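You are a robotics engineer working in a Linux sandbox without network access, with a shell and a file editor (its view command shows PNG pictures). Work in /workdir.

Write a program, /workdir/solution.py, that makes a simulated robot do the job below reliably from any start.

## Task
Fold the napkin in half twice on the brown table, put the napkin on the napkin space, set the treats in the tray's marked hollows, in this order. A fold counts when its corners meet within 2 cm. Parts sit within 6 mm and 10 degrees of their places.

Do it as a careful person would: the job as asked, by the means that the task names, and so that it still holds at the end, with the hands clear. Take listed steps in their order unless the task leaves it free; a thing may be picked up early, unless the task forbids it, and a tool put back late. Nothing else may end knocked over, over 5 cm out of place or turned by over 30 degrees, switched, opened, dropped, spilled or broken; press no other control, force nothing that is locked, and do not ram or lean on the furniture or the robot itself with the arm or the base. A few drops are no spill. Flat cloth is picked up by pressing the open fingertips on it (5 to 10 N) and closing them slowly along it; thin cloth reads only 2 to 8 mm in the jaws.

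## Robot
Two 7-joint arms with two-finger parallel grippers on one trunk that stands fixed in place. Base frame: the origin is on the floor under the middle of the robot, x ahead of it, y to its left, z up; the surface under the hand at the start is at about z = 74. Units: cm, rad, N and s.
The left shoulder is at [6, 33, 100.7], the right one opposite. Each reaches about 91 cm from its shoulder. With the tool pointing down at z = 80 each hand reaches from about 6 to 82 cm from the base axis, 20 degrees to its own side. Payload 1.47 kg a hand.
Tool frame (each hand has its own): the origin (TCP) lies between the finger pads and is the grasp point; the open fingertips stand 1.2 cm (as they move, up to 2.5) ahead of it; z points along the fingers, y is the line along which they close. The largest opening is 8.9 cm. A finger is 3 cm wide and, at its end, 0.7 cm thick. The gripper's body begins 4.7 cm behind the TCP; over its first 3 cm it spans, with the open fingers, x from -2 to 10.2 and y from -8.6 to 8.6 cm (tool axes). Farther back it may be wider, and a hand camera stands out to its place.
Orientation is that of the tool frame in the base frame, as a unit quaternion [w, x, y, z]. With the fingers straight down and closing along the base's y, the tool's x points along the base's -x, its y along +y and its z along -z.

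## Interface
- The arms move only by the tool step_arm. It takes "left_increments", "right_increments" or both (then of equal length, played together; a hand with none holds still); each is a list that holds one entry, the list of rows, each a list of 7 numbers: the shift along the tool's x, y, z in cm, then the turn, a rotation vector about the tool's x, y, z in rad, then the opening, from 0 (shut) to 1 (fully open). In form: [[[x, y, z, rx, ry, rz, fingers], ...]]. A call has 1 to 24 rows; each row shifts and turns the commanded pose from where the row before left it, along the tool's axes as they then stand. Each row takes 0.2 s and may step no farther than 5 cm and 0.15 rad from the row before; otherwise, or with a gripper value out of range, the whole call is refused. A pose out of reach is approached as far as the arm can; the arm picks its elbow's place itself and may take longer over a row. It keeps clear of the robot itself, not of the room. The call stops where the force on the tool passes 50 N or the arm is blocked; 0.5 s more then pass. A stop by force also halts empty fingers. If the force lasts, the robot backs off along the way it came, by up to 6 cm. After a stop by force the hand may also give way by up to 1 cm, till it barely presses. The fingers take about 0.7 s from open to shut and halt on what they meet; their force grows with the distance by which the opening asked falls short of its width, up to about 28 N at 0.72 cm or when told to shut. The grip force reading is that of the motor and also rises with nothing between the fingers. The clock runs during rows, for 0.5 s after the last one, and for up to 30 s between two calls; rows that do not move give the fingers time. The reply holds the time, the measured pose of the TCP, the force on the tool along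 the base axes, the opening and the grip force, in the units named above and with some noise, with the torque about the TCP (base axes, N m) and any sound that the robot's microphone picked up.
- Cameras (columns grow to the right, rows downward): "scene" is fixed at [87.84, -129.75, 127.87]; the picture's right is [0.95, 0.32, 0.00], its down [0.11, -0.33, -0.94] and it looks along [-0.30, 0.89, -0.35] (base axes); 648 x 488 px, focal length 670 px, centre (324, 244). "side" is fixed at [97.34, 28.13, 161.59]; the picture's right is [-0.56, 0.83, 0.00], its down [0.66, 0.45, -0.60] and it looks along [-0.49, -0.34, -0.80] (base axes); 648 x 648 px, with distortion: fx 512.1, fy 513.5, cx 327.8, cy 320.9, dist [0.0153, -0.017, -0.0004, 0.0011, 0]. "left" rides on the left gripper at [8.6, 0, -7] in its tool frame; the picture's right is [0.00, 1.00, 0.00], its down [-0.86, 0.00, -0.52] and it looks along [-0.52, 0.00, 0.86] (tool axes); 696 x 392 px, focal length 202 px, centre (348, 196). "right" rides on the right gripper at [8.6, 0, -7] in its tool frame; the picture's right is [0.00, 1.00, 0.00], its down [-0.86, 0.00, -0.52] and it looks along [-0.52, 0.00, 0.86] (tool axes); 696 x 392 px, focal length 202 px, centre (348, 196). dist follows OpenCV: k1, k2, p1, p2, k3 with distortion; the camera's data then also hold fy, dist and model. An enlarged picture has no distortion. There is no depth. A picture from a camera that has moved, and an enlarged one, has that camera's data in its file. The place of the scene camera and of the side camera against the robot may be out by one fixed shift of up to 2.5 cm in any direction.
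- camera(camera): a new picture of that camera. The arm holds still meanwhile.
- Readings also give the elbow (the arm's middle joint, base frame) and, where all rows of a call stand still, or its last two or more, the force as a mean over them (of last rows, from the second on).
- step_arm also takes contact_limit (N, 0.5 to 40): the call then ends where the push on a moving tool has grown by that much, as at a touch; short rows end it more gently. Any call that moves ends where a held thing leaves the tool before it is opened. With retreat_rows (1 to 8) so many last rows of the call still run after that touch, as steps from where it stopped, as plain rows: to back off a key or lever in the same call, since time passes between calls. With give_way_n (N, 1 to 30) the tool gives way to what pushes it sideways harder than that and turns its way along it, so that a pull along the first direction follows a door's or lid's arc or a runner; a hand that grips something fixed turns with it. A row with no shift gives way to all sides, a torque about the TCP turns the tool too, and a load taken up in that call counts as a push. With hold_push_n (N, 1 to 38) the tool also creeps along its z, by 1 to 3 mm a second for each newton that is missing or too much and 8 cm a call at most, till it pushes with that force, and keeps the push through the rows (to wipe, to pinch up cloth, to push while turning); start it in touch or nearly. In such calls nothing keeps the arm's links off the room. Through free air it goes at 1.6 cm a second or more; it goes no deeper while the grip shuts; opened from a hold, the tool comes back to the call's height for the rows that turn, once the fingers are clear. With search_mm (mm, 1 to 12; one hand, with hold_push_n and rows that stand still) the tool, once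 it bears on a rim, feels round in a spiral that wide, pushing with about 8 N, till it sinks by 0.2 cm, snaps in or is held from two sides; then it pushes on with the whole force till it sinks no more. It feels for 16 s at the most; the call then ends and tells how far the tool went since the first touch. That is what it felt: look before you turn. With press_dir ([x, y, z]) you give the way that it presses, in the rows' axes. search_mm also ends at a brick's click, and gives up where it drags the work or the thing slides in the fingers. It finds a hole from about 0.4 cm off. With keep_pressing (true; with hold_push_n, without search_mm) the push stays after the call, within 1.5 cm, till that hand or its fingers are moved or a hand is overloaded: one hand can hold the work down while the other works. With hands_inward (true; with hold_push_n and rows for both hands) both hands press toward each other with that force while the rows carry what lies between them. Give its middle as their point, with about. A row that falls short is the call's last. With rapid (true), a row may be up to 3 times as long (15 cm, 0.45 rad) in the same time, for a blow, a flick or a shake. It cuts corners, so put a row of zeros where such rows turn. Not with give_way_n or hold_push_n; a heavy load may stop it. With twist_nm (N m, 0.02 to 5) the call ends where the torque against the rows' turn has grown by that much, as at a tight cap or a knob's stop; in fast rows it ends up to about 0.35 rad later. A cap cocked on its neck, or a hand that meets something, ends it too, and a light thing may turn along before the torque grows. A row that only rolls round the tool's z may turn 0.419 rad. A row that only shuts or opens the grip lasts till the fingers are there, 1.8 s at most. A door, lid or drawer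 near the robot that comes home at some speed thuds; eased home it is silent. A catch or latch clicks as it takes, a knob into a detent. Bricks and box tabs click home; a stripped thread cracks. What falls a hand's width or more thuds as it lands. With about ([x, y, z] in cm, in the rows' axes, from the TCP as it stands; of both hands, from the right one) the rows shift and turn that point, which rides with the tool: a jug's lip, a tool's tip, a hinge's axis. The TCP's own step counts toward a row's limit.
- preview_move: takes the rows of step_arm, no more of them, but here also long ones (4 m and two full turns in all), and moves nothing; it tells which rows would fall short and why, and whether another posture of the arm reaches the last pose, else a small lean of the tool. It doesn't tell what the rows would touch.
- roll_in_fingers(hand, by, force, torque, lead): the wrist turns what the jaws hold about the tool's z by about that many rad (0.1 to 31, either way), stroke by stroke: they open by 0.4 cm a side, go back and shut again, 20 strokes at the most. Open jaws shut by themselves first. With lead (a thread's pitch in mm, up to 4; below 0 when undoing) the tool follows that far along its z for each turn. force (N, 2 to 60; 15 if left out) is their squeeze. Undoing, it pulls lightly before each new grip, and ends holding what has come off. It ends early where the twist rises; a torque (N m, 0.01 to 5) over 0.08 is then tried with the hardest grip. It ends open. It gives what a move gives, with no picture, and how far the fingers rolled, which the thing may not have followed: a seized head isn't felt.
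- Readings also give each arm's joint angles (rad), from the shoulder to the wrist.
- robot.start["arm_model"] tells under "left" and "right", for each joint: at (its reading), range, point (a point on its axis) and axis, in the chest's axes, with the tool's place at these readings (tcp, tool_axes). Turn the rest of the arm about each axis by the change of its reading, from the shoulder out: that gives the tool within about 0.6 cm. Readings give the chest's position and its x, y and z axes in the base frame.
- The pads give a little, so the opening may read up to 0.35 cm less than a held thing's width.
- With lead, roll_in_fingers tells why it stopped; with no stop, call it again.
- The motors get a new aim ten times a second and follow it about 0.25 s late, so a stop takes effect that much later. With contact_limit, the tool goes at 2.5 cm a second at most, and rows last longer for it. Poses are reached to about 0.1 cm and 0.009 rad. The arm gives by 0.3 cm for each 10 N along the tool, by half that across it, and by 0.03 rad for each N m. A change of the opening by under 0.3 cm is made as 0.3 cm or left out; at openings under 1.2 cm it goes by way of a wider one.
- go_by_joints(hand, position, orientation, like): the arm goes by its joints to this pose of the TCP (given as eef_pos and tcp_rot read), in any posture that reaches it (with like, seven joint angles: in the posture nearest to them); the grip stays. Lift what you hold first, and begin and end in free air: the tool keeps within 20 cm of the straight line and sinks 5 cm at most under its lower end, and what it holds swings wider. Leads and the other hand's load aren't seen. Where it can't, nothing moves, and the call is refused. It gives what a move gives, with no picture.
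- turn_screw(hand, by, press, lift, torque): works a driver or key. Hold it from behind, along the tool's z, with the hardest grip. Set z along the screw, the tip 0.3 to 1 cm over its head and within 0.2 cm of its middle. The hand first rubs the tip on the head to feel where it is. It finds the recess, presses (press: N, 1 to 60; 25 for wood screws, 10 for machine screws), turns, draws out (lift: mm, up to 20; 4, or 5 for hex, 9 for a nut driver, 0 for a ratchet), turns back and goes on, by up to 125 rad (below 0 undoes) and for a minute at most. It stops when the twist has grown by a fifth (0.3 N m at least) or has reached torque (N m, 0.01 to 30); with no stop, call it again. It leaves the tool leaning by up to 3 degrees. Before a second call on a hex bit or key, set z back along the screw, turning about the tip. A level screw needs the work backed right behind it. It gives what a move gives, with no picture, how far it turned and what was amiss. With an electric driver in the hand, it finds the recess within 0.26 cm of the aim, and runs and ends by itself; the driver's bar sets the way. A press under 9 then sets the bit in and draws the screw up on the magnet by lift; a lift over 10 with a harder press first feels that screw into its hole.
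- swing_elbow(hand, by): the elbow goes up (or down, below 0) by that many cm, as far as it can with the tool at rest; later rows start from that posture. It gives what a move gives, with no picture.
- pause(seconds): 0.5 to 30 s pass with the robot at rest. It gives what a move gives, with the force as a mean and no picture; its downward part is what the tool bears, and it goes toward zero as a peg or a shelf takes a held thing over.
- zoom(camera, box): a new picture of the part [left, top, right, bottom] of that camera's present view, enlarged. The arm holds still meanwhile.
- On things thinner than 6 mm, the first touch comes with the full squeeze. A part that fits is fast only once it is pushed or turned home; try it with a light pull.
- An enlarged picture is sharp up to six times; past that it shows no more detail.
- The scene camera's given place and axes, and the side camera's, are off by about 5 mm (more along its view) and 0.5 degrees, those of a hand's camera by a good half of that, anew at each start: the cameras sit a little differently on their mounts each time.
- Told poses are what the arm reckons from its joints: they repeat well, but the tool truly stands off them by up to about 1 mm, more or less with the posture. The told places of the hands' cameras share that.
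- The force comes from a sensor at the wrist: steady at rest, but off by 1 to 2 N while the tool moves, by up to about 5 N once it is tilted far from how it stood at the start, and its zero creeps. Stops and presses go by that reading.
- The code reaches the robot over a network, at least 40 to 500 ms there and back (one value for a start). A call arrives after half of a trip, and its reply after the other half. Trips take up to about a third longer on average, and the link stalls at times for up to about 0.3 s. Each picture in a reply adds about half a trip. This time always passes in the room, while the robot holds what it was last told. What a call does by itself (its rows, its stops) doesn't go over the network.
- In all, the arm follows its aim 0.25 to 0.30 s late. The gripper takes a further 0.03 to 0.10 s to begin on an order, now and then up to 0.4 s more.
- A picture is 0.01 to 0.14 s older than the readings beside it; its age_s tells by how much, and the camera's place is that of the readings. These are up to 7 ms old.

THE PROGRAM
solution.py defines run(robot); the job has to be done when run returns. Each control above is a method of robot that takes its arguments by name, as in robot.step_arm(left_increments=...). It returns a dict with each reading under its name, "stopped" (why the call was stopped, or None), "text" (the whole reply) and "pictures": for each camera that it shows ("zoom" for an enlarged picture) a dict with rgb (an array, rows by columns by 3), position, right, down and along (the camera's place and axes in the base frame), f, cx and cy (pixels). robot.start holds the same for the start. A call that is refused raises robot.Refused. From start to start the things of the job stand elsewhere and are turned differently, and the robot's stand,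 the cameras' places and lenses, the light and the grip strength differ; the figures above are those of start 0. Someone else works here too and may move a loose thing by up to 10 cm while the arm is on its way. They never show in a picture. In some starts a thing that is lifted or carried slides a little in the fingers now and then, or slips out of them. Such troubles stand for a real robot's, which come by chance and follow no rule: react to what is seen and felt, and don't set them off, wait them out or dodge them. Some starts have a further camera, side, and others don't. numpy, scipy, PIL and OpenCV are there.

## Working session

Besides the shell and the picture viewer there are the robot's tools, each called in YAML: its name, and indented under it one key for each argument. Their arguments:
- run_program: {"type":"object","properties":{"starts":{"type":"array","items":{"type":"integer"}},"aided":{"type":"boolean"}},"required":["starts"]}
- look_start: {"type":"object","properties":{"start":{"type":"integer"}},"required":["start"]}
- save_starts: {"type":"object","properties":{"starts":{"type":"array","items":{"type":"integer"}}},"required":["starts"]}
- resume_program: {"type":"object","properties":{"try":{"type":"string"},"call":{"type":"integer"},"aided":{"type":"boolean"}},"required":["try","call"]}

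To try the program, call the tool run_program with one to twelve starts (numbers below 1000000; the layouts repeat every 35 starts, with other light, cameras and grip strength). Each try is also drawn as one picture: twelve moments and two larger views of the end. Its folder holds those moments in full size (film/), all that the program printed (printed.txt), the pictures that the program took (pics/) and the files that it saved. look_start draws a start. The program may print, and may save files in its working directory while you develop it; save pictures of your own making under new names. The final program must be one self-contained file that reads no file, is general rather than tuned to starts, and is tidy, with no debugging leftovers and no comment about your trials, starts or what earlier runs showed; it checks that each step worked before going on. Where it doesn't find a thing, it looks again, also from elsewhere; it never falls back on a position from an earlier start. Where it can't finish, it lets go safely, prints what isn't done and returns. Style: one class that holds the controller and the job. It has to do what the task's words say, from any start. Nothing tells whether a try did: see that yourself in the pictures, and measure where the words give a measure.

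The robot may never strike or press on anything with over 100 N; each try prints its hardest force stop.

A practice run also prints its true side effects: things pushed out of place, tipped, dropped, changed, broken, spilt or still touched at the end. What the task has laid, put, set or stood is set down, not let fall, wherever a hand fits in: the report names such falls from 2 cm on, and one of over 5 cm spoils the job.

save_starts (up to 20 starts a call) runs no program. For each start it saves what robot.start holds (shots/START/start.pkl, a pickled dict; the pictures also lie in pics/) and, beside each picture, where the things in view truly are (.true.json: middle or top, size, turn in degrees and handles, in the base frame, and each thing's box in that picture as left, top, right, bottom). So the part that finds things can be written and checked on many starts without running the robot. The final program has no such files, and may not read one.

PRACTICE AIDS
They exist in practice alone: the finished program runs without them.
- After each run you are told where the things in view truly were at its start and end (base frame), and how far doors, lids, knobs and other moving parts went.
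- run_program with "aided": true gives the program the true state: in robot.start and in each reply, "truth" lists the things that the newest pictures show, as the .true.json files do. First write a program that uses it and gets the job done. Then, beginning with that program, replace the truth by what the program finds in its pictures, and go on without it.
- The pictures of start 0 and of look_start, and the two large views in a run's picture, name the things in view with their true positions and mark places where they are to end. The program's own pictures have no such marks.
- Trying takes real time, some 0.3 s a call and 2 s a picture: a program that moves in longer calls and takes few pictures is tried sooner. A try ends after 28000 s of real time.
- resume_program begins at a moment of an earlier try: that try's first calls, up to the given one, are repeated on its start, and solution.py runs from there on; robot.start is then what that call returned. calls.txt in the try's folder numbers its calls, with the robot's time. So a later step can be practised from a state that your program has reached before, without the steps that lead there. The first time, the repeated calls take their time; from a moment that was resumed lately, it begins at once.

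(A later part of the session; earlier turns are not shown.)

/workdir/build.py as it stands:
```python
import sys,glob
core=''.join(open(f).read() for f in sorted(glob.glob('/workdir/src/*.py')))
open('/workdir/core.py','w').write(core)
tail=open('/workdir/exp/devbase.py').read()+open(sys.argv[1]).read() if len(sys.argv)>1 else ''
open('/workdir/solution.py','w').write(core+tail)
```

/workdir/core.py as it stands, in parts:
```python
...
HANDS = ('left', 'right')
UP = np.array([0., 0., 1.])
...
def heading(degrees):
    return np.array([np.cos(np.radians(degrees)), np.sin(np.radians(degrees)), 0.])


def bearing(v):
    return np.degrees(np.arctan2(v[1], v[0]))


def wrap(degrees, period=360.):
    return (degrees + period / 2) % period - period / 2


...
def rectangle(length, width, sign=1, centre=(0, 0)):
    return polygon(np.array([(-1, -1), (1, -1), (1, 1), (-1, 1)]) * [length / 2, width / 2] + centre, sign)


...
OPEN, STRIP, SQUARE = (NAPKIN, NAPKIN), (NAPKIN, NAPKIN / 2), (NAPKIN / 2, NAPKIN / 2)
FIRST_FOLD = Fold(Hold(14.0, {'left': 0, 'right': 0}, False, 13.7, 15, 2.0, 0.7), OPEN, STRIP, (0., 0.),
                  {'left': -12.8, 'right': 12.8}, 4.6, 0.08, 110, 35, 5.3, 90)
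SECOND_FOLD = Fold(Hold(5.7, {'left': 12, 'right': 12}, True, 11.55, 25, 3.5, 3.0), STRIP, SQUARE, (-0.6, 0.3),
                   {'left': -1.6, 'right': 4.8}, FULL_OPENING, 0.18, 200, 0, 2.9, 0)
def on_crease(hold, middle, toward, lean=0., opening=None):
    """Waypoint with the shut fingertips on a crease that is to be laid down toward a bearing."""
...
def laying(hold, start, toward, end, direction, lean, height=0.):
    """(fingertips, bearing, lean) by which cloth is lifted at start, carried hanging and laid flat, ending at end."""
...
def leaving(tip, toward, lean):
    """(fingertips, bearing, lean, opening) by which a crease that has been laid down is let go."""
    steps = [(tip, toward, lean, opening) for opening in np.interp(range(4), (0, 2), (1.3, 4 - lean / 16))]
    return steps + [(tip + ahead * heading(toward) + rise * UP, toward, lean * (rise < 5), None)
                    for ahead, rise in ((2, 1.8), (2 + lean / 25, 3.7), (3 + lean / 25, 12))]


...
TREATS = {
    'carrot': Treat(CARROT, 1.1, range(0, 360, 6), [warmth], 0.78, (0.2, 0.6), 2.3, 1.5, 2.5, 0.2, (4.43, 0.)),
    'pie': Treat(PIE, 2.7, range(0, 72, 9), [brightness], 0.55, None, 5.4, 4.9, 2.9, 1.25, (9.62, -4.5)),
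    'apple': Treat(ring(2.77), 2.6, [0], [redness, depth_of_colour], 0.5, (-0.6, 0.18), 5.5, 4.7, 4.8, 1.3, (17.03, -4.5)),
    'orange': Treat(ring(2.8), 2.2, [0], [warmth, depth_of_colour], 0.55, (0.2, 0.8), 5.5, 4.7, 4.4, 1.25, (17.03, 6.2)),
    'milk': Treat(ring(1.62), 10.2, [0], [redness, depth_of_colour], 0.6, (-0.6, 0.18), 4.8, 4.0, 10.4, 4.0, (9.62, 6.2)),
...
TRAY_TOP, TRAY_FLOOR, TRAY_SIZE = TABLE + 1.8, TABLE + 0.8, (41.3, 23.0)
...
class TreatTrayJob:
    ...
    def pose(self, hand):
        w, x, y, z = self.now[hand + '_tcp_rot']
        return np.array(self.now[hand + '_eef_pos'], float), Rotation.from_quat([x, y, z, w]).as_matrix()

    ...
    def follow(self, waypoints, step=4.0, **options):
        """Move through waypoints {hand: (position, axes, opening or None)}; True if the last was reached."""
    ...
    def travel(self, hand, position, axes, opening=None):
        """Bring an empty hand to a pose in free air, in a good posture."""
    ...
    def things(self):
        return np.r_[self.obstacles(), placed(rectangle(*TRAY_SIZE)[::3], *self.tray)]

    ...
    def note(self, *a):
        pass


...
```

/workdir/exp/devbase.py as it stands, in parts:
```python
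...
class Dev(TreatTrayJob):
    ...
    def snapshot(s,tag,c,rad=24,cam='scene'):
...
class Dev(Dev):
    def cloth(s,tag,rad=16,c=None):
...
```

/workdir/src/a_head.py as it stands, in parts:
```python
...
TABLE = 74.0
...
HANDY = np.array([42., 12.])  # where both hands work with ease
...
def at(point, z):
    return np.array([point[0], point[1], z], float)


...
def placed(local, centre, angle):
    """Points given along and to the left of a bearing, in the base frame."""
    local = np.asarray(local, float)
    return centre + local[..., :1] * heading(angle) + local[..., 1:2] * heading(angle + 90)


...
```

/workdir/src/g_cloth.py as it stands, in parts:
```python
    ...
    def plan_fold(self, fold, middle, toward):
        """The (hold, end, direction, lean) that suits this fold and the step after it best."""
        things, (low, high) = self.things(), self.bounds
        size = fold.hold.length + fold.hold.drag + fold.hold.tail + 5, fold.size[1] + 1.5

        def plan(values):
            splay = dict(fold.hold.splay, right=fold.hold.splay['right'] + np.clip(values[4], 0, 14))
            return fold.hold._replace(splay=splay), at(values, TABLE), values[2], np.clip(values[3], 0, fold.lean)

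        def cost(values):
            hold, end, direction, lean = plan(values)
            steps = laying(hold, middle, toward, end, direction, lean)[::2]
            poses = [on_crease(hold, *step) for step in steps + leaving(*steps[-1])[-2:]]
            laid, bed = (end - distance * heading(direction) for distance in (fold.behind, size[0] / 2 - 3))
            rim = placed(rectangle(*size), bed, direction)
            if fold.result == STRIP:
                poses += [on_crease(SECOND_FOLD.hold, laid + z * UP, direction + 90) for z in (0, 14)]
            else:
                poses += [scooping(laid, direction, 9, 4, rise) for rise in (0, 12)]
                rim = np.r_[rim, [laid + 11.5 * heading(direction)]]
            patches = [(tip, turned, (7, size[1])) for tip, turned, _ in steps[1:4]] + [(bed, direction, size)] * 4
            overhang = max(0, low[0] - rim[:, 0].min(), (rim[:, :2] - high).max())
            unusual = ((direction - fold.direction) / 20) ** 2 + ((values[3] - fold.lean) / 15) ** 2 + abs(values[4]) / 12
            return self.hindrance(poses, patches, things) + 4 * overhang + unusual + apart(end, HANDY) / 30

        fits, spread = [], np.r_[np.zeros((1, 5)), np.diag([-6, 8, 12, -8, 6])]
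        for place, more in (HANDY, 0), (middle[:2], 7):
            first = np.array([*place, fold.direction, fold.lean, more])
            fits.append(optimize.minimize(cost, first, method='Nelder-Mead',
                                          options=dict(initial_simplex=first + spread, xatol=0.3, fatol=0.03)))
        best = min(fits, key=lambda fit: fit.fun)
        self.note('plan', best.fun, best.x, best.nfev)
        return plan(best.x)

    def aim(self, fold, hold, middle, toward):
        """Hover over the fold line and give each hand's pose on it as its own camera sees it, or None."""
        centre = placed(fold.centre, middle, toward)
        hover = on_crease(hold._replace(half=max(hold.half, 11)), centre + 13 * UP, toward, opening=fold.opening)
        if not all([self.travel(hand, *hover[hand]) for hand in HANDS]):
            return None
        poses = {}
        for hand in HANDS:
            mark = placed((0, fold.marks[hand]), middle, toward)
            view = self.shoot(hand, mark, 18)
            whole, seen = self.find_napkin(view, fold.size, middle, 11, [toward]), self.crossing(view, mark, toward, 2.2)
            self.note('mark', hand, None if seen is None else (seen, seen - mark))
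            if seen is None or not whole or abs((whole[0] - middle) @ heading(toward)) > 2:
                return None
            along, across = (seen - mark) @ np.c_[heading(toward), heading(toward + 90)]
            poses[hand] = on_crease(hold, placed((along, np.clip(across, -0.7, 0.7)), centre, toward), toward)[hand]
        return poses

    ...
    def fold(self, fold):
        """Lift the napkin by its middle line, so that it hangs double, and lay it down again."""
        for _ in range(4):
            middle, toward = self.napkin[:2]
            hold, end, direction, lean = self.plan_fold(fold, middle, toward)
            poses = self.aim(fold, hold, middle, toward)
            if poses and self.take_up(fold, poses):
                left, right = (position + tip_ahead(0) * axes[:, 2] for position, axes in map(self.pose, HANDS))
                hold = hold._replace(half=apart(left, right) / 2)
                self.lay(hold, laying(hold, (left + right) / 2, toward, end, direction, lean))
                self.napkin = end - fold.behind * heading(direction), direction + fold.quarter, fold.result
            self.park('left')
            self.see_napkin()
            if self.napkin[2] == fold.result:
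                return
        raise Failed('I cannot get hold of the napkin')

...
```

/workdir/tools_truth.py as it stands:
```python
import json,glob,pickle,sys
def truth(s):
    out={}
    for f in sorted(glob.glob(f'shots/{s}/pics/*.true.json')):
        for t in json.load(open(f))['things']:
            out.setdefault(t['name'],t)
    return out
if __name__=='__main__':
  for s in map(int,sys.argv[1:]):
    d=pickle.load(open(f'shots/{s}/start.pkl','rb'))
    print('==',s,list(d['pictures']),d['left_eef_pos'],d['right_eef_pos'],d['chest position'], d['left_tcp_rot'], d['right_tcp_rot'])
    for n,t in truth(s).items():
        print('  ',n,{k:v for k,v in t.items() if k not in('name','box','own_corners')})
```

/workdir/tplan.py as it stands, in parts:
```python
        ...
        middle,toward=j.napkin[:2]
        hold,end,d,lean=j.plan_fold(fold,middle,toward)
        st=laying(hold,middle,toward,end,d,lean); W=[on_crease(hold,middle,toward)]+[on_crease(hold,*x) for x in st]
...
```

```bash
cd /workdir
python - <<'E'
def sub(f,a,b):
    s=open(f).read(); assert s.count(a)==1,(f,a,s.count(a)); open(f,'w').write(s.replace(a,b))
f='src/g_cloth.py'
sub(f,'"""The (hold, end, direction, lean) that','"""The (end, direction, lean) that')
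sub(f,"""        things, (low, high) = self.things(), self.bounds
        size = fold.hold.length + fold.hold.drag + fold.hold.tail + 5, fold.size[1] + 1.5
""","""        hold, things, (low, high) = fold.hold, self.things(), self.bounds
        size = hold.length + hold.drag + hold.tail + 5, fold.size[1] + 1.5
""")
sub(f,"""            splay = dict(fold.hold.splay, right=fold.hold.splay['right'] + np.clip(values[4], 0, 14))
            return fold.hold._replace(splay=splay), at(values, TABLE), values[2], np.clip(values[3], 0, fold.lean)
""","""            return at(values, TABLE), values[2], np.clip(values[3], 0, fold.lean)
""")
sub(f,"hold, end, direction, lean = plan(values)","end, direction, lean = plan(values)")
sub(f," / 15) ** 2 + abs(values[4]) / 12"," / 22) ** 2")
sub(f,"""np.r_[np.zeros((1, 5)), np.diag([-6, 8, 12, -8, 6])]
        for place, more in (HANDY, 0), (middle[:2], 7):
            first = np.array([*place, fold.direction, fold.lean, more])""","""np.r_[np.zeros((1, 4)), np.diag([-6, 8, 12, -8])]
        for place, share in (HANDY, 1), (middle[:2], 0.4):
            first = np.array([*place, fold.direction, share * fold.lean])""")
sub(f,"def aim(self, fold, hold, middle, toward):","def aim(self, fold, middle, toward):")
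sub(f,"        centre = placed(fold.centre, middle, toward)\n","        hold, centre = fold.hold, placed(fold.centre, middle, toward)\n")
sub(f,"""            hold, end, direction, lean = self.plan_fold(fold, middle, toward)
            poses = self.aim(fold, hold, middle, toward)""","""            end, direction, lean = self.plan_fold(fold, middle, toward)
            poses = self.aim(fold, middle, toward)""")
sub(f,"hold = hold._replace(half=apart","hold = fold.hold._replace(half=apart")
sub('tplan.py',"hold,end,d,lean=j.plan_fold(fold,middle,toward)","hold=fold.hold; end,d,lean=j.plan_fold(fold,middle,toward)")
E
python build.py; python tplan.py 1 2 5 6 8 10 12 18 16 7 | cut -c1-220
```

```text
1 -90 4s 3.6 [ 51.2  29.6 107.8   8.7] 136 0.0 [ 42.4  12.  200.3  -0. ] 115 [  0.6  84.   93.2   4.3 174.  100.7] ['sp0 reach 2.8 room 2.7', 'sp12 reach 2.3 room 4.0']
2 -100 3s 1.2 [ 45.2  28.9 111.   18. ] 87 1.8 [ 40.2  25.7 204.4   8.9] 92 [ 13.   87.  100.7   9.2 177.  100.7] ['sp0 reach 3.6 room 5.6', 'sp12 reach 1.0 room 1.2']
5 -107 4s 1.8 [ 56.9  24.9 106.7  12.5] 99 0.2 [ 46.4  11.1 199.6  -0.3] 147 [  0.5  90.   92.1   4.9 180.   92.8] ['sp0 reach 1.9 room 6.0', 'sp12 reach 1.0 room 3.9']
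6 -95 5s 0.8 [ 46.   26.9 111.4  23. ] 119 0.1 [ 41.1  14.5 200.5  -0.2] 107 [  0.5  94.   93.2   5.7 184.   93.2] ['sp0 reach 3.5 room 7.5', 'sp12 reach 5.7 room 2.3']
8 -88 5s 2.4 [ 46.3  29.7 113.7  17.8] 107 0.1 [ 41.6  14.3 200.5   1.9] 91 [  0.5  91.   92.1   1.5 181.   93. ] ['sp0 reach 0.4 room 11.6', 'sp12 reach 3.7 room 2.6']
10 -93 4s 0.5 [ 51.6  21.9 113.   32.4] 136 0.0 [ 43.1  12.1 199.7   0.2] 102 [  0.6  81.   93.2   1.3 171.   95.1] ['sp0 reach 1.2 room 6.6', 'sp12 reach 4.7 room 2.3']
12 -84 4s 20.9 [ 47.8  34.8 108.4   0.6] 137 3.4 [ 41.5  23.2 192.9   1. ] 78 [  0.5  91.   92.1   2.3 181.   92.1] ['sp0 reach -0.1 room 6.8', 'sp12 reach 0.4 room 2.5']
18 -74 5s 1.3 [ 46.1  30.6 118.6  19.9] 184 0.0 [ 41.5  13.3 199.4   0. ] 100 [  0.5  95.   92.1   2.5 185.   92.9] ['sp0 reach 3.2 room 10.7', 'sp12 reach 2.4 room 2.4']
16 -84 3s 0.5 [ 49.2  23.6 114.4  32. ] 131 0.0 [ 42.  12. 200.   0.] 73 [  0.6  84.   92.1   2.9 174.   93. ] ['sp0 reach 3.5 room 11.1', 'sp12 reach 5.2 room 4.4']
7 -69 4s 0.3 [ 49.3  17.3 112.1  34.6] 243 0.0 [ 42.  12. 200.   0.] 69 [  0.5  93.   92.1   3.8 183.   92.1] ['sp0 reach 1.6 room 12.4', 'sp12 reach 7.9 room 5.6']
```

View /workdir/v/m.png

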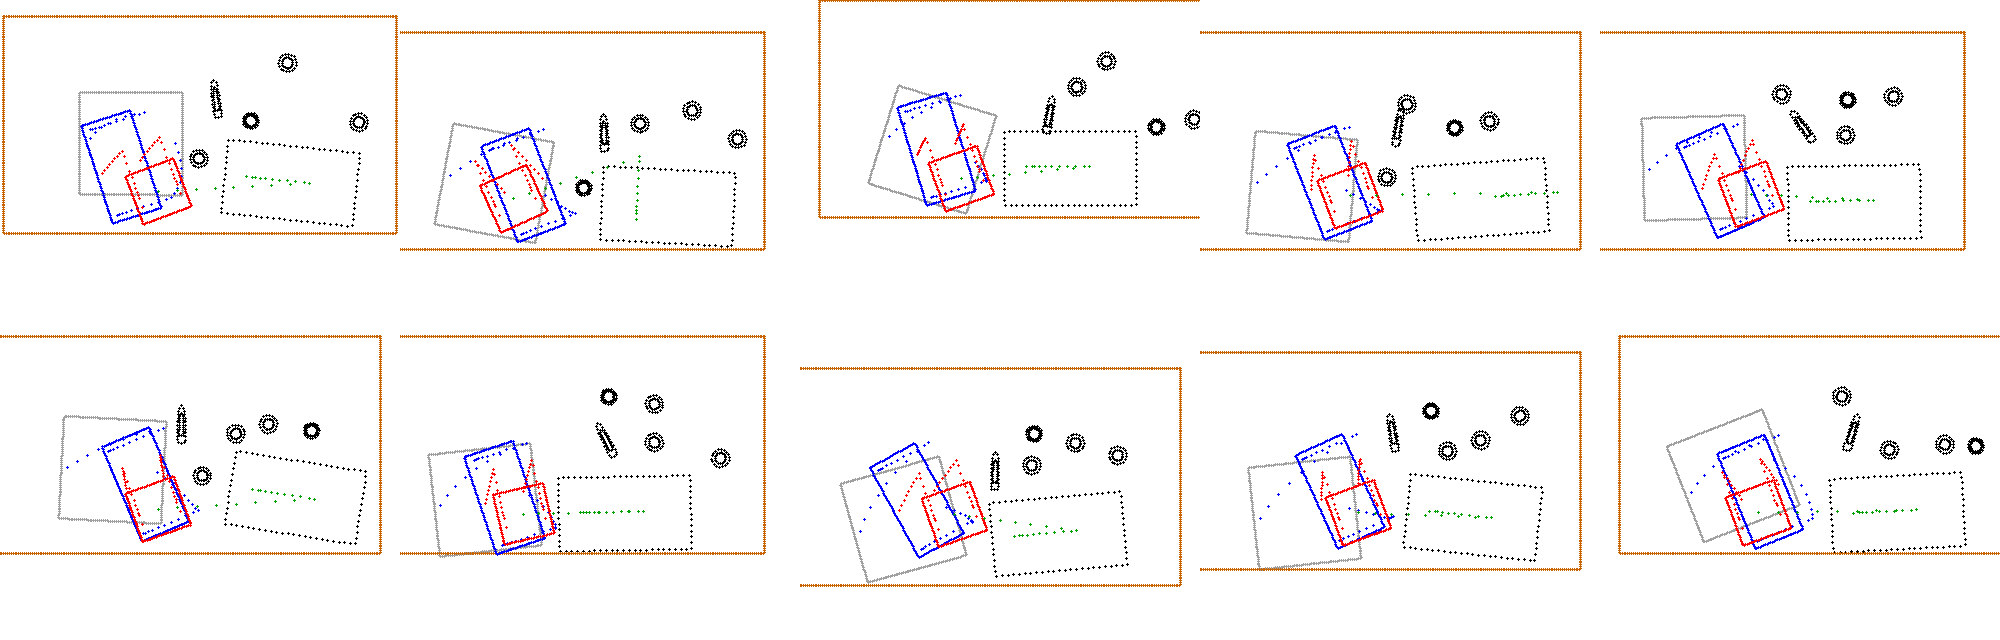

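```bash
cd /workdir && cat > exp/quick.py <<'E'
class Dev(Dev):
    """cloth steps on the truth, for experiments"""
    shift1={'left':0,'right':0}; shift2={'left':(0,0),'right':(0,0)}
    def setup(s):
        T=s.T; tr=T['tray']; s.tray=(at(tr['centre'],TRAY_TOP),tr['yaw'])
        for k in TREATS:
            if k in T: s.treats[k]=(at(T[k]['centre'],TABLE+TREATS[k].level),T[k]['yaw'])
        c=np.array(T['napkin']['own_corners']); a=180+wrap(bearing(c[3]+c[2]-c[0]-c[1]),90); s.napkin=(at(c.mean(0),TABLE),a,OPEN)
        th=np.r_[placed(rectangle(*OPEN),*s.napkin[:2]),s.things()]; s.bounds=th[:,:2].min(0),th[:,:2].max(0)
    def corners(s,c=None):
        s.snapshot('',s.napkin[0] if c is None else c,18); return np.array(s.T['napkin']['own_corners'])
    def view_tray(s): pass
    def see_napkin(s):
        m,a,size=s.napkin; c=s.corners()
        if size==STRIP: a=bearing(c[2]-c[3]); m=at(placed((.1,-7.85),(c[2]+c[3])/2,a),m[2])
        if size==SQUARE: m=at(placed((1,-.65),np.array(s.T['napkin']['centre']),a),m[2])
        s.napkin=m,a,size; snap=s.snapshot; s.snapshot=lambda *a:0
        s.cloth({OPEN:'open',STRIP:'strip',SQUARE:'square' if m[2]<74.5 else 'tray'}[size]); s.snapshot=snap
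        return m,a
    def park(s,h):
        if s.napkin[2]==SQUARE: super().park(h)
    def aim(s,fold,middle,toward):
        hold,centre=fold.hold,placed(fold.centre,middle,toward)
        hover=on_crease(hold._replace(half=max(hold.half,11)),centre+13*UP,toward,opening=fold.opening)
        if fold.size==STRIP:
            s.follow([{h:(s.pose(h)[0]+6*UP+(8 if h=='left' else -8)*heading(90),s.pose(h)[1],None) for h in HANDS}])
        for h in HANDS: s.travel(h,*hover[h])
        return {h:on_crease(hold,placed((s.shift1[h],0) if fold.size==OPEN else s.shift2[h],centre,toward),toward)[h] for h in HANDS}
    def offs(s,tag,tip,a):
        c=s.corners(tip-6*heading(a)); k=(c-at(tip,74))@np.c_[heading(a),heading(a+90),UP]
        s.note('OFF',tag,'gap',max(np.linalg.norm(p-q) for p in c for q in c),'along',k[:,0].round(1),'across',k[:,1].round(1),'z',k[:,2].round(1))
    def lead(s,hold,steps,step=2.2):
        route=[on_crease(hold,*x) for x in steps]
        for _ in range(2):
            if s.follow(route,step=step) or not s.now['stopped']: break
            here=s.pose('right')[0]; route=route[np.argmin([np.linalg.norm(w['right'][0]-here) for w in route]):]
E
cat > exp/relay_.py <<'E'
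class Dev(Dev):
    def lay(s,hold,steps):
        if hold.half>10: return super().lay(hold,steps)
        end,d=at(steps[-1][0],74),steps[-1][1]; order=['base','slow','shake','keep']; k=s.start_no%4; order=order[k:]+order[:k]+['tense']
        for n,v in enumerate(order):
            if v=='tense': hold=hold._replace(half=hold.half+.5)
            st=laying(hold,steps[0][0] if n==0 else end-6*heading(d),steps[0][1] if n==0 else d,end,d,25 if v=='keep' else 0)
            s.lead(hold,st[:10] if n==0 else [st[0],st[9]])
            if v=='shake': s.lead(hold,[(st[9][0]+z*UP,*st[9][1:]) for z in (2.5,0,2.5,0,2.5,0,0,0)],5)
            if v=='slow': s.lead(hold,[st[9]]*4)
            s.lead(hold,st[10:],.7 if v=='slow' else 2.2)
            s.offs(v,end,d)
        s.follow([on_crease(hold,*x) for x in leaving(*st[-1])]); s.offs('free',end,d)
@guarded
def run(j):
    j.shift1={'left':-.17,'right':-.17}
    j.setup(); j.fold(FIRST_FOLD); j.fold(SECOND_FOLD); print(*j.gaps,'real %.0f'%(time.time()-j.t0))
E
cat > build.py <<'E'
import sys,glob
core=''.join(open(f).read() for f in sorted(glob.glob('/workdir/src/*.py')))
open('/workdir/core.py','w').write(core)
tail=''.join(open(f).read() for f in ['/workdir/exp/devbase.py']+sys.argv[1:]) if len(sys.argv)>1 else ''
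open('/workdir/solution.py','w').write(core+tail)
E
python build.py exp/quick.py exp/relay_.py; python -c "import solution"
```

```text
(no output)
```

run_program:
  starts: [105,106,108,109,110,111,112,113,114,117,118,119]
  aided: true

```text
start 105: the program ran to its end; ended at 130 s after 44 calls; force stops 0; side effects: none; picture: runs/032_start105/film.png
truly, at the start (base frame, cm): napkin middle [50.6, 17.4, 74.2], its own corners [[34.8, 33.2, 74.0], [34.2, 2.1, 74.0], [66.2, 1.1, 74.1], [66.8, 33.1, 74.0]], 100% lying open; brown table top [66.0, -5.0, 74.0], turned -90.0 degrees; napkin space top [47.1, -22.0, 74.8], turned -94.0 degrees; wooden treat tray middle [46.5, -31.1, 74.9], turned -94.0 degrees; small milk bottle middle [65.7, -58.3, 79.2], turned 145.0 degrees; mince pie middle [78.3, -30.0, 75.4], turned -69.0 degrees; small orange middle [68.8, -30.3, 76.2], turned 134.0 degrees; small apple middle [78.0, -13.7, 76.4], turned -91.0 degrees; carrot middle [64.8, -11.9, 75.1], turned 25.0 degrees
truly, at the end (base frame, cm): napkin middle [45.1, -0.8, 74.5], its own corners [[51.7, -8.6, 74.9], [51.9, -6.8, 74.9], [51.6, -8.1, 74.8], [50.7, -8.5, 74.7]], 20% lying open; brown table top [66.0, -5.0, 74.0], turned -90.0 degrees; napkin space top [47.1, -22.0, 74.8], turned -94.0 degrees; wooden treat tray middle [46.5, -31.1, 74.9], turned -94.0 degrees; small milk bottle middle [65.7, -58.3, 79.2], turned 145.0 degrees; mince pie middle [78.3, -30.0, 75.4], turned -69.0 degrees; small orange middle [68.8, -30.3, 76.2], turned 134.0 degrees; small apple middle [78.0, -13.7, 76.4], turned -91.0 degrees; carrot middle [64.8, -11.9, 75.1], turned 25.0 degrees
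strip 0.4 square 2.1 real 775

start 106: the program ran to its end; ended at 117 s after 44 calls; force stops 0; side effects: none; picture: runs/032_start106/film.png
truly, at the start (base frame, cm): napkin middle [60.2, 21.5, 74.2], its own corners [[44.2, 37.1, 74.0], [44.1, 6.0, 74.0], [76.0, 5.5, 74.1], [76.1, 37.4, 74.0]], 100% lying open; brown table top [66.0, 0.0, 74.0], turned -90.0 degrees; napkin space top [48.7, -19.2, 74.8], turned -96.0 degrees; wooden treat tray middle [47.8, -28.3, 74.9], turned -96.0 degrees; small milk bottle middle [67.2, -16.0, 79.2], turned 75.0 degrees; mince pie middle [55.4, 0.3, 75.4], turned 78.0 degrees; small orange middle [66.8, -49.7, 76.2], turned 23.0 degrees; small apple middle [85.2, -27.5, 76.4], turned -6.0 degrees; carrot middle [74.0, -5.0, 75.1], turned 7.0 degrees
truly, at the end (base frame, cm): napkin middle [44.4, 8.1, 74.4], its own corners [[54.4, 6.5, 74.9], [54.1, 5.4, 74.9], [54.8, 5.6, 75.0], [53.6, 5.8, 74.8]], 22% lying open; brown table top [66.0, 0.0, 74.0], turned -90.0 degrees; napkin space top [48.7, -19.2, 74.8], turned -96.0 degrees; wooden treat tray middle [47.8, -28.3, 74.9], turned -96.0 degrees; small milk bottle middle [67.2, -16.0, 79.2], turned 75.0 degrees; mince pie middle [55.4, 0.3, 75.4], turned 78.0 degrees; small orange middle [66.8, -49.7, 76.2], turned 23.0 degrees; small apple middle [85.2, -27.5, 76.4], turned -6.0 degrees; carrot middle [74.0, -5.0, 75.1], turned 7.0 degrees
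strip 0.4 square 1.2 real 740

start 108: the program ran to its end; ended at 123 s after 45 calls; force stops 0; side effects: none; picture: runs/032_start108/film.png
truly, at the start (base frame, cm): napkin middle [44.7, 30.1, 74.2], its own corners [[27.3, 44.2, 74.0], [30.0, 13.2, 74.0], [61.9, 15.6, 74.1], [59.2, 47.4, 74.0]], 100% lying open; brown table top [61.0, 5.0, 74.0], turned -90.0 degrees; napkin space top [42.1, -15.2, 74.8], turned -92.0 degrees; wooden treat tray middle [41.8, -24.3, 74.9], turned -92.0 degrees; small milk bottle middle [68.8, -18.4, 79.2], turned 52.0 degrees; mince pie middle [59.8, -11.5, 75.4], turned -129.0 degrees; small orange middle [69.5, -33.1, 76.2], turned 64.0 degrees; small apple middle [73.4, 6.1, 76.4], turned -31.0 degrees; carrot middle [64.9, 1.6, 75.1], turned 8.0 degrees; blue greeting card middle [87.0, 17.0, 79.3], turned -81.0 degrees; green greeting card middle [87.0, 33.0, 79.3], turned -96.0 degrees
truly, at the end (base frame, cm): napkin middle [38.9, 5.9, 74.4], its own corners [[45.9, -1.3, 74.1], [45.8, 0.4, 74.3], [46.0, -1.5, 74.0], [45.1, -1.3, 74.3]], 20% lying open; brown table top [61.0, 5.0, 74.0], turned -90.0 degrees; napkin space top [42.1, -15.2, 74.8], turned -92.0 degrees; wooden treat tray middle [41.8, -24.3, 74.9], turned -92.0 degrees; small milk bottle middle [68.8, -18.4, 79.2], turned 52.0 degrees; mince pie middle [59.8, -11.5, 75.4], turned -129.0 degrees; small orange middle [69.5, -33.1, 76.2], turned 64.0 degrees; small apple middle [73.4, 6.1, 76.4], turned -31.0 degrees; carrot middle [64.9, 1.6, 75.1], turned 8.0 degrees
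strip 0.4 square 1.9 real 759

start 109: the program ran to its end; ended at 121 s after 44 calls; force stops 0; side effects: none; picture: runs/032_start109/film.png
truly, at the start (base frame, cm): napkin middle [47.6, 19.6, 74.2], its own corners [[37.3, 39.5, 74.0], [27.4, 10.0, 74.0], [57.5, -0.6, 74.1], [67.8, 29.7, 74.0]], 100% lying open; brown table top [61.0, -5.0, 74.0], turned -90.0 degrees; napkin space top [41.6, -18.1, 74.8], turned -90.0 degrees; wooden treat tray middle [41.6, -27.2, 74.9], turned -90.0 degrees; small milk bottle middle [67.2, -25.6, 79.2], turned 177.0 degrees; mince pie middle [73.5, -44.5, 75.4], turned 123.0 degrees; small orange middle [60.3, -48.5, 76.2], turned 57.0 degrees; small apple middle [58.7, -37.7, 76.4], turned -168.0 degrees; carrot middle [69.2, -11.0, 75.1], turned 17.0 degrees; blue greeting card middle [87.0, 7.0, 79.3], turned -81.0 degrees; white greeting card middle [87.0, -51.0, 79.3], turned -106.0 degrees
truly, at the end (base frame, cm): napkin middle [41.6, 3.2, 74.4], its own corners [[48.4, -3.7, 74.2], [48.5, -4.0, 74.2], [48.9, -4.3, 74.0], [47.2, -3.9, 74.6]], 21% lying open; brown table top [61.0, -5.0, 74.0], turned -90.0 degrees; napkin space top [41.6, -18.1, 74.8], turned -90.0 degrees; wooden treat tray middle [41.6, -27.2, 74.9], turned -90.0 degrees; small milk bottle middle [67.2, -25.6, 79.2], turned 177.0 degrees; mince pie middle [73.5, -44.5, 75.4], turned 123.0 degrees; small orange middle [60.3, -48.5, 76.2], turned 57.0 degrees; small apple middle [58.7, -37.7, 76.4], turned -168.0 degrees; carrot middle [69.2, -11.0, 75.1], turned 17.0 degrees
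strip 0.5 square 1.8 real 762

start 110: the program ran to its end; ended at 143 s after 44 calls; force stops 0; side effects: none; picture: runs/032_start110/film.png
truly, at the start (base frame, cm): napkin middle [58.3, 21.1, 74.2], its own corners [[47.5, 40.7, 74.0], [38.4, 11.0, 74.0], [68.8, 1.2, 74.1], [78.2, 31.7, 74.0]], 100% lying open; brown table top [71.0, -5.0, 74.0], turned -90.0 degrees; napkin space top [52.2, -12.9, 74.8], turned -90.0 degrees; wooden treat tray middle [52.3, -22.0, 74.9], turned -90.0 degrees; small milk bottle middle [65.3, -48.9, 79.2], turned -101.0 degrees; mince pie middle [85.8, -33.3, 75.4], turned -131.0 degrees; small orange middle [77.8, -24.0, 76.2], turned -39.0 degrees; small apple middle [67.6, -60.7, 76.4], turned 44.0 degrees; carrot middle [68.9, -15.4, 75.1], turned -10.0 degrees
truly, at the end (base frame, cm): napkin middle [49.5, 9.8, 74.4], its own corners [[59.1, 6.2, 74.1], [58.8, 6.7, 74.1], [59.3, 6.7, 74.0], [58.2, 5.9, 74.6]], 21% lying open; brown table top [71.0, -5.0, 74.0], turned -90.0 degrees; napkin space top [52.2, -12.9, 74.8], turned -90.0 degrees; wooden treat tray middle [52.3, -22.0, 74.9], turned -90.0 degrees; small milk bottle middle [65.3, -48.9, 79.2], turned -101.0 degrees; mince pie middle [85.8, -33.3, 75.4], turned -131.0 degrees; small orange middle [77.8, -24.0, 76.2], turned -39.0 degrees; small apple middle [67.6, -60.7, 76.4], turned 44.0 degrees; carrot middle [68.9, -15.4, 75.1], turned -10.0 degrees
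strip 0.5 square 1.5 real 802

start 111: the program ran to its end; ended at 137 s after 44 calls; force stops 0; side effects: none; picture: runs/032_start111/film.png
truly, at the start (base frame, cm): napkin middle [46.8, 30.6, 74.2], its own corners [[32.1, 47.5, 74.0], [29.4, 16.5, 74.0], [61.3, 13.3, 74.1], [64.0, 45.1, 74.0]], 100% lying open; brown table top [61.0, 5.0, 74.0], turned -90.0 degrees; napkin space top [43.3, -34.4, 74.8], turned 94.0 degrees; wooden treat tray middle [42.7, -25.3, 74.9], turned 94.0 degrees; small milk bottle middle [65.0, -17.1, 79.2], turned -48.0 degrees; mince pie middle [49.6, 4.1, 75.4], turned 103.0 degrees; small orange middle [67.1, -28.0, 76.2], turned 45.0 degrees; small apple middle [72.4, -2.2, 76.4], turned 96.0 degrees; carrot middle [65.1, 0.5, 75.1], turned -9.0 degrees
truly, at the end (base frame, cm): napkin middle [39.8, 13.1, 74.4], its own corners [[49.3, 9.6, 74.4], [49.0, 10.6, 74.4], [49.8, 10.7, 74.0], [49.0, 9.8, 74.4]], 21% lying open; brown table top [61.0, 5.0, 74.0], turned -90.0 degrees; napkin space top [43.3, -34.4, 74.8], turned 94.0 degrees; wooden treat tray middle [42.7, -25.3, 74.9], turned 94.0 degrees; small milk bottle middle [65.0, -17.1, 79.2], turned -48.0 degrees; mince pie middle [49.6, 4.1, 75.4], turned 103.0 degrees; small orange middle [67.1, -28.0, 76.2], turned 45.0 degrees; small apple middle [72.4, -2.2, 76.4], turned 96.0 degrees; carrot middle [65.1, 0.5, 75.1], turned -9.0 degrees
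strip 0.3 square 1.3 real 814

start 112: the program ran to its end; ended at 117 s after 45 calls; force stops 0; side effects: none; picture: runs/032_start112/film.png
truly, at the start (base frame, cm): napkin middle [56.4, 20.9, 74.2], its own corners [[35.8, 29.6, 74.0], [47.0, 0.6, 74.0], [77.0, 11.8, 74.1], [65.4, 41.6, 74.0]], 100% lying open; brown table top [66.0, -5.0, 74.0], turned -90.0 degrees; napkin space top [44.4, -21.4, 74.8], turned -87.0 degrees; wooden treat tray middle [44.8, -30.5, 74.9], turned -87.0 degrees; small milk bottle middle [65.6, -55.0, 79.2], turned 137.0 degrees; mince pie middle [64.4, -28.0, 75.4], turned -146.0 degrees; small orange middle [66.1, -45.3, 76.2], turned 88.0 degrees; small apple middle [81.1, -13.1, 76.4], turned 45.0 degrees; carrot middle [69.7, -16.3, 75.1], turned -17.0 degrees
truly, at the end (base frame, cm): napkin middle [43.7, -0.1, 74.4], its own corners [[51.9, -7.2, 74.0], [51.0, -5.9, 74.2], [50.8, -6.9, 74.0], [50.6, -7.2, 74.3]], 21% lying open; brown table top [66.0, -5.0, 74.0], turned -90.0 degrees; napkin space top [44.4, -21.4, 74.8], turned -87.0 degrees; wooden treat tray middle [44.8, -30.5, 74.9], turned -87.0 degrees; small milk bottle middle [65.6, -55.0, 79.2], turned 137.0 degrees; mince pie middle [64.4, -28.0, 75.4], turned -146.0 degrees; small orange middle [66.1, -45.3, 76.2], turned 88.0 degrees; small apple middle [81.1, -13.1, 76.4], turned 45.0 degrees; carrot middle [69.7, -16.3, 75.1], turned -17.0 degrees
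strip 0.6 square 1.6 real 770

start 113: the program ran to its end; ended at 132 s after 47 calls; force stops 0; side effects: none; picture: runs/032_start113/film.png
truly, at the start (base frame, cm): napkin middle [52.6, 33.0, 74.2], its own corners [[36.1, 48.1, 74.0], [37.0, 17.0, 74.0], [68.9, 17.5, 74.1], [68.0, 49.5, 74.0]], 100% lying open; brown table top [61.0, 10.0, 74.0], turned -90.0 degrees; napkin space top [41.5, -7.8, 74.8], turned -89.0 degrees; wooden treat tray middle [41.7, -17.0, 74.9], turned -89.0 degrees; small milk bottle middle [73.7, -14.8, 79.2], turned -47.0 degrees; mince pie middle [62.7, -14.3, 75.4], turned -149.0 degrees; small orange middle [74.8, -29.2, 76.2], turned 154.0 degrees; small apple middle [75.5, 5.7, 76.4], turned 9.0 degrees; carrot middle [65.5, -0.7, 75.1], turned 36.0 degrees
truly, at the end (base frame, cm): napkin middle [42.0, 12.2, 74.5], its own corners [[48.6, 3.7, 74.7], [51.1, 7.6, 74.0], [49.4, 7.5, 74.0], [49.2, 7.4, 74.3]], 20% lying open; brown table top [61.0, 10.0, 74.0], turned -90.0 degrees; napkin space top [41.6, -8.0, 74.8], turned -89.0 degrees; wooden treat tray middle [41.8, -17.1, 74.9], turned -89.0 degrees; small milk bottle middle [73.7, -14.8, 79.2], turned -47.0 degrees; mince pie middle [62.7, -14.3, 75.4], turned -149.0 degrees; small orange middle [74.8, -29.2, 76.2], turned 154.0 degrees; small apple middle [75.5, 5.7, 76.4], turned 9.0 degrees; carrot middle [65.5, -0.7, 75.1], turned 36.0 degrees
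strip 3.4 square 4.7 real 782

start 114: the program ran to its end; ended at 122 s after 44 calls; force stops 0; side effects: none; picture: runs/032_start114/film.png
truly, at the start (base frame, cm): napkin middle [44.9, 19.4, 74.2], its own corners [[28.7, 34.8, 74.0], [29.0, 3.7, 74.0], [60.9, 3.6, 74.1], [60.6, 35.5, 74.0]], 100% lying open; brown table top [61.0, -5.0, 74.0], turned -90.0 degrees; napkin space top [40.6, -24.9, 74.8], turned -90.0 degrees; wooden treat tray middle [40.6, -34.0, 74.9], turned -90.0 degrees; small milk bottle middle [58.3, -16.3, 79.2], turned -78.0 degrees; mince pie middle [67.8, -21.0, 75.4], turned -178.0 degrees; small orange middle [61.1, -39.9, 76.2], turned 114.0 degrees; small apple middle [58.9, -31.1, 76.4], turned -89.0 degrees; carrot middle [68.6, -6.7, 75.1], turned 22.0 degrees
truly, at the end (base frame, cm): napkin middle [40.6, 5.1, 74.6], its own corners [[49.5, 0.6, 74.9], [49.4, 1.5, 75.0], [50.2, 2.3, 74.4], [48.7, 0.3, 74.8]], 20% lying open; brown table top [61.0, -5.0, 74.0], turned -90.0 degrees; napkin space top [40.6, -24.9, 74.8], turned -90.0 degrees; wooden treat tray middle [40.6, -34.0, 74.9], turned -90.0 degrees; small milk bottle middle [58.3, -16.3, 79.2], turned -78.0 degrees; mince pie middle [67.8, -21.0, 75.4], turned -178.0 degrees; small orange middle [61.1, -39.9, 76.2], turned 114.0 degrees; small apple middle [58.9, -31.1, 76.4], turned -89.0 degrees; carrot middle [68.6, -6.7, 75.1], turned 22.0 degrees
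strip 0.5 square 2.5 real 787

start 117: the program ran to its end; ended at 58 s after 35 calls; force stops 0; side effects: none; picture: runs/032_start117/film.png
truly, at the start (base frame, cm): napkin middle [48.8, 35.9, 74.2], its own corners [[31.1, 49.6, 74.0], [34.5, 18.6, 74.0], [66.4, 21.8, 74.1], [62.8, 53.5, 74.0]], 100% lying open; brown table top [66.0, 10.0, 74.0], turned -90.0 degrees; napkin space top [44.3, 1.4, 74.8], turned -89.0 degrees; wooden treat tray middle [44.5, -7.8, 74.9], turned -89.0 degrees; small milk bottle middle [81.0, -2.7, 79.2], turned -122.0 degrees; mince pie middle [78.7, -17.0, 75.4], turned -76.0 degrees; small orange middle [61.8, -37.7, 76.2], turned 35.0 degrees; small apple middle [66.8, -17.0, 76.4], turned 43.0 degrees; carrot middle [67.4, -1.9, 75.1], turned 27.0 degrees
truly, at the end (base frame, cm): napkin middle [48.8, 35.9, 74.2], its own corners [[31.1, 49.6, 74.0], [34.5, 18.6, 74.0], [66.4, 21.8, 74.1], [62.8, 53.5, 74.0]], 100% lying open; brown table top [66.0, 10.0, 74.0], turned -90.0 degrees; napkin space top [44.3, 1.4, 74.8], turned -89.0 degrees; wooden treat tray middle [44.5, -7.8, 74.9], turned -89.0 degrees; small milk bottle middle [81.0, -2.7, 79.2], turned -122.0 degrees; mince pie middle [78.7, -17.0, 75.4], turned -76.0 degrees; small orange middle [61.8, -37.7, 76.2], turned 35.0 degrees; small apple middle [66.8, -17.0, 76.4], turned 43.0 degrees; carrot middle [67.4, -1.9, 75.1], turned 27.0 degrees
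strip 32.1 square 44.9 real 76

start 118: the program ran to its end; ended at 125 s after 44 calls; force stops 0; side effects: none; picture: runs/032_start118/film.png
truly, at the start (base frame, cm): napkin middle [45.9, 22.8, 74.2], its own corners [[30.1, 38.6, 74.0], [29.5, 7.5, 74.0], [61.5, 6.5, 74.1], [62.1, 38.5, 74.0]], 100% lying open; brown table top [61.0, 0.0, 74.0], turned -90.0 degrees; napkin space top [40.8, -21.6, 74.8], turned -90.0 degrees; wooden treat tray middle [40.9, -30.7, 74.9], turned -90.0 degrees; small milk bottle middle [57.3, -31.9, 79.2], turned -167.0 degrees; mince pie middle [74.8, -19.9, 75.4], turned 97.0 degrees; small orange middle [61.0, -40.3, 76.2], turned 40.0 degrees; small apple middle [59.8, -19.2, 76.4], turned -102.0 degrees; carrot middle [59.8, -5.9, 75.1], turned -30.0 degrees
truly, at the end (base frame, cm): napkin middle [39.8, 1.7, 74.5], its own corners [[49.2, -2.0, 74.1], [49.1, -0.8, 74.1], [49.6, -1.8, 74.0], [48.5, -1.9, 74.2]], 21% lying open; brown table top [61.0, 0.0, 74.0], turned -90.0 degrees; napkin space top [40.8, -21.6, 74.8], turned -90.0 degrees; wooden treat tray middle [40.9, -30.7, 74.9], turned -90.0 degrees; small milk bottle middle [57.3, -31.9, 79.2], turned -167.0 degrees; mince pie middle [74.8, -19.9, 75.4], turned 97.0 degrees; small orange middle [61.0, -40.3, 76.2], turned 40.0 degrees; small apple middle [59.8, -19.2, 76.4], turned -102.0 degrees; carrot middle [59.8, -5.9, 75.1], turned -30.0 degrees
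strip 0.4 square 1.3 real 790

start 119: the program ran to its end; ended at 127 s after 45 calls; force stops 0; side effects: none; picture: runs/032_start119/film.png
truly, at the start (base frame, cm): napkin middle [47.5, 26.0, 74.2], its own corners [[34.6, 44.2, 74.0], [28.8, 13.7, 74.0], [60.2, 7.4, 74.1], [66.1, 38.8, 74.0]], 100% lying open; brown table top [61.0, 0.0, 74.0], turned -90.0 degrees; napkin space top [43.9, -17.7, 74.8], turned -93.0 degrees; wooden treat tray middle [43.4, -26.9, 74.9], turned -93.0 degrees; small milk bottle middle [63.8, -13.6, 79.2], turned -92.0 degrees; mince pie middle [62.2, -44.2, 75.4], turned -171.0 degrees; small orange middle [53.1, -54.2, 76.2], turned -42.0 degrees; small apple middle [70.8, -23.1, 76.4], turned -31.0 degrees; carrot middle [66.3, -2.9, 75.1], turned 2.0 degrees
truly, at the end (base frame, cm): napkin middle [41.5, 4.6, 74.7], its own corners [[49.4, -0.7, 76.0], [49.7, -0.1, 76.0], [50.2, 0.1, 74.8], [49.6, 0.0, 76.0]], 19% lying open; brown table top [61.0, 0.0, 74.0], turned -90.0 degrees; napkin space top [43.9, -17.7, 74.8], turned -93.0 degrees; wooden treat tray middle [43.4, -26.9, 74.9], turned -93.0 degrees; small milk bottle middle [63.8, -13.6, 79.2], turned -92.0 degrees; mince pie middle [62.2, -44.2, 75.4], turned -171.0 degrees; small orange middle [53.1, -54.2, 76.2], turned -42.0 degrees; small apple middle [70.8, -23.1, 76.4], turned -31.0 degrees; carrot middle [66.3, -2.9, 75.1], turned 2.0 degrees
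strip 0.3 square 1.6 real 807
```

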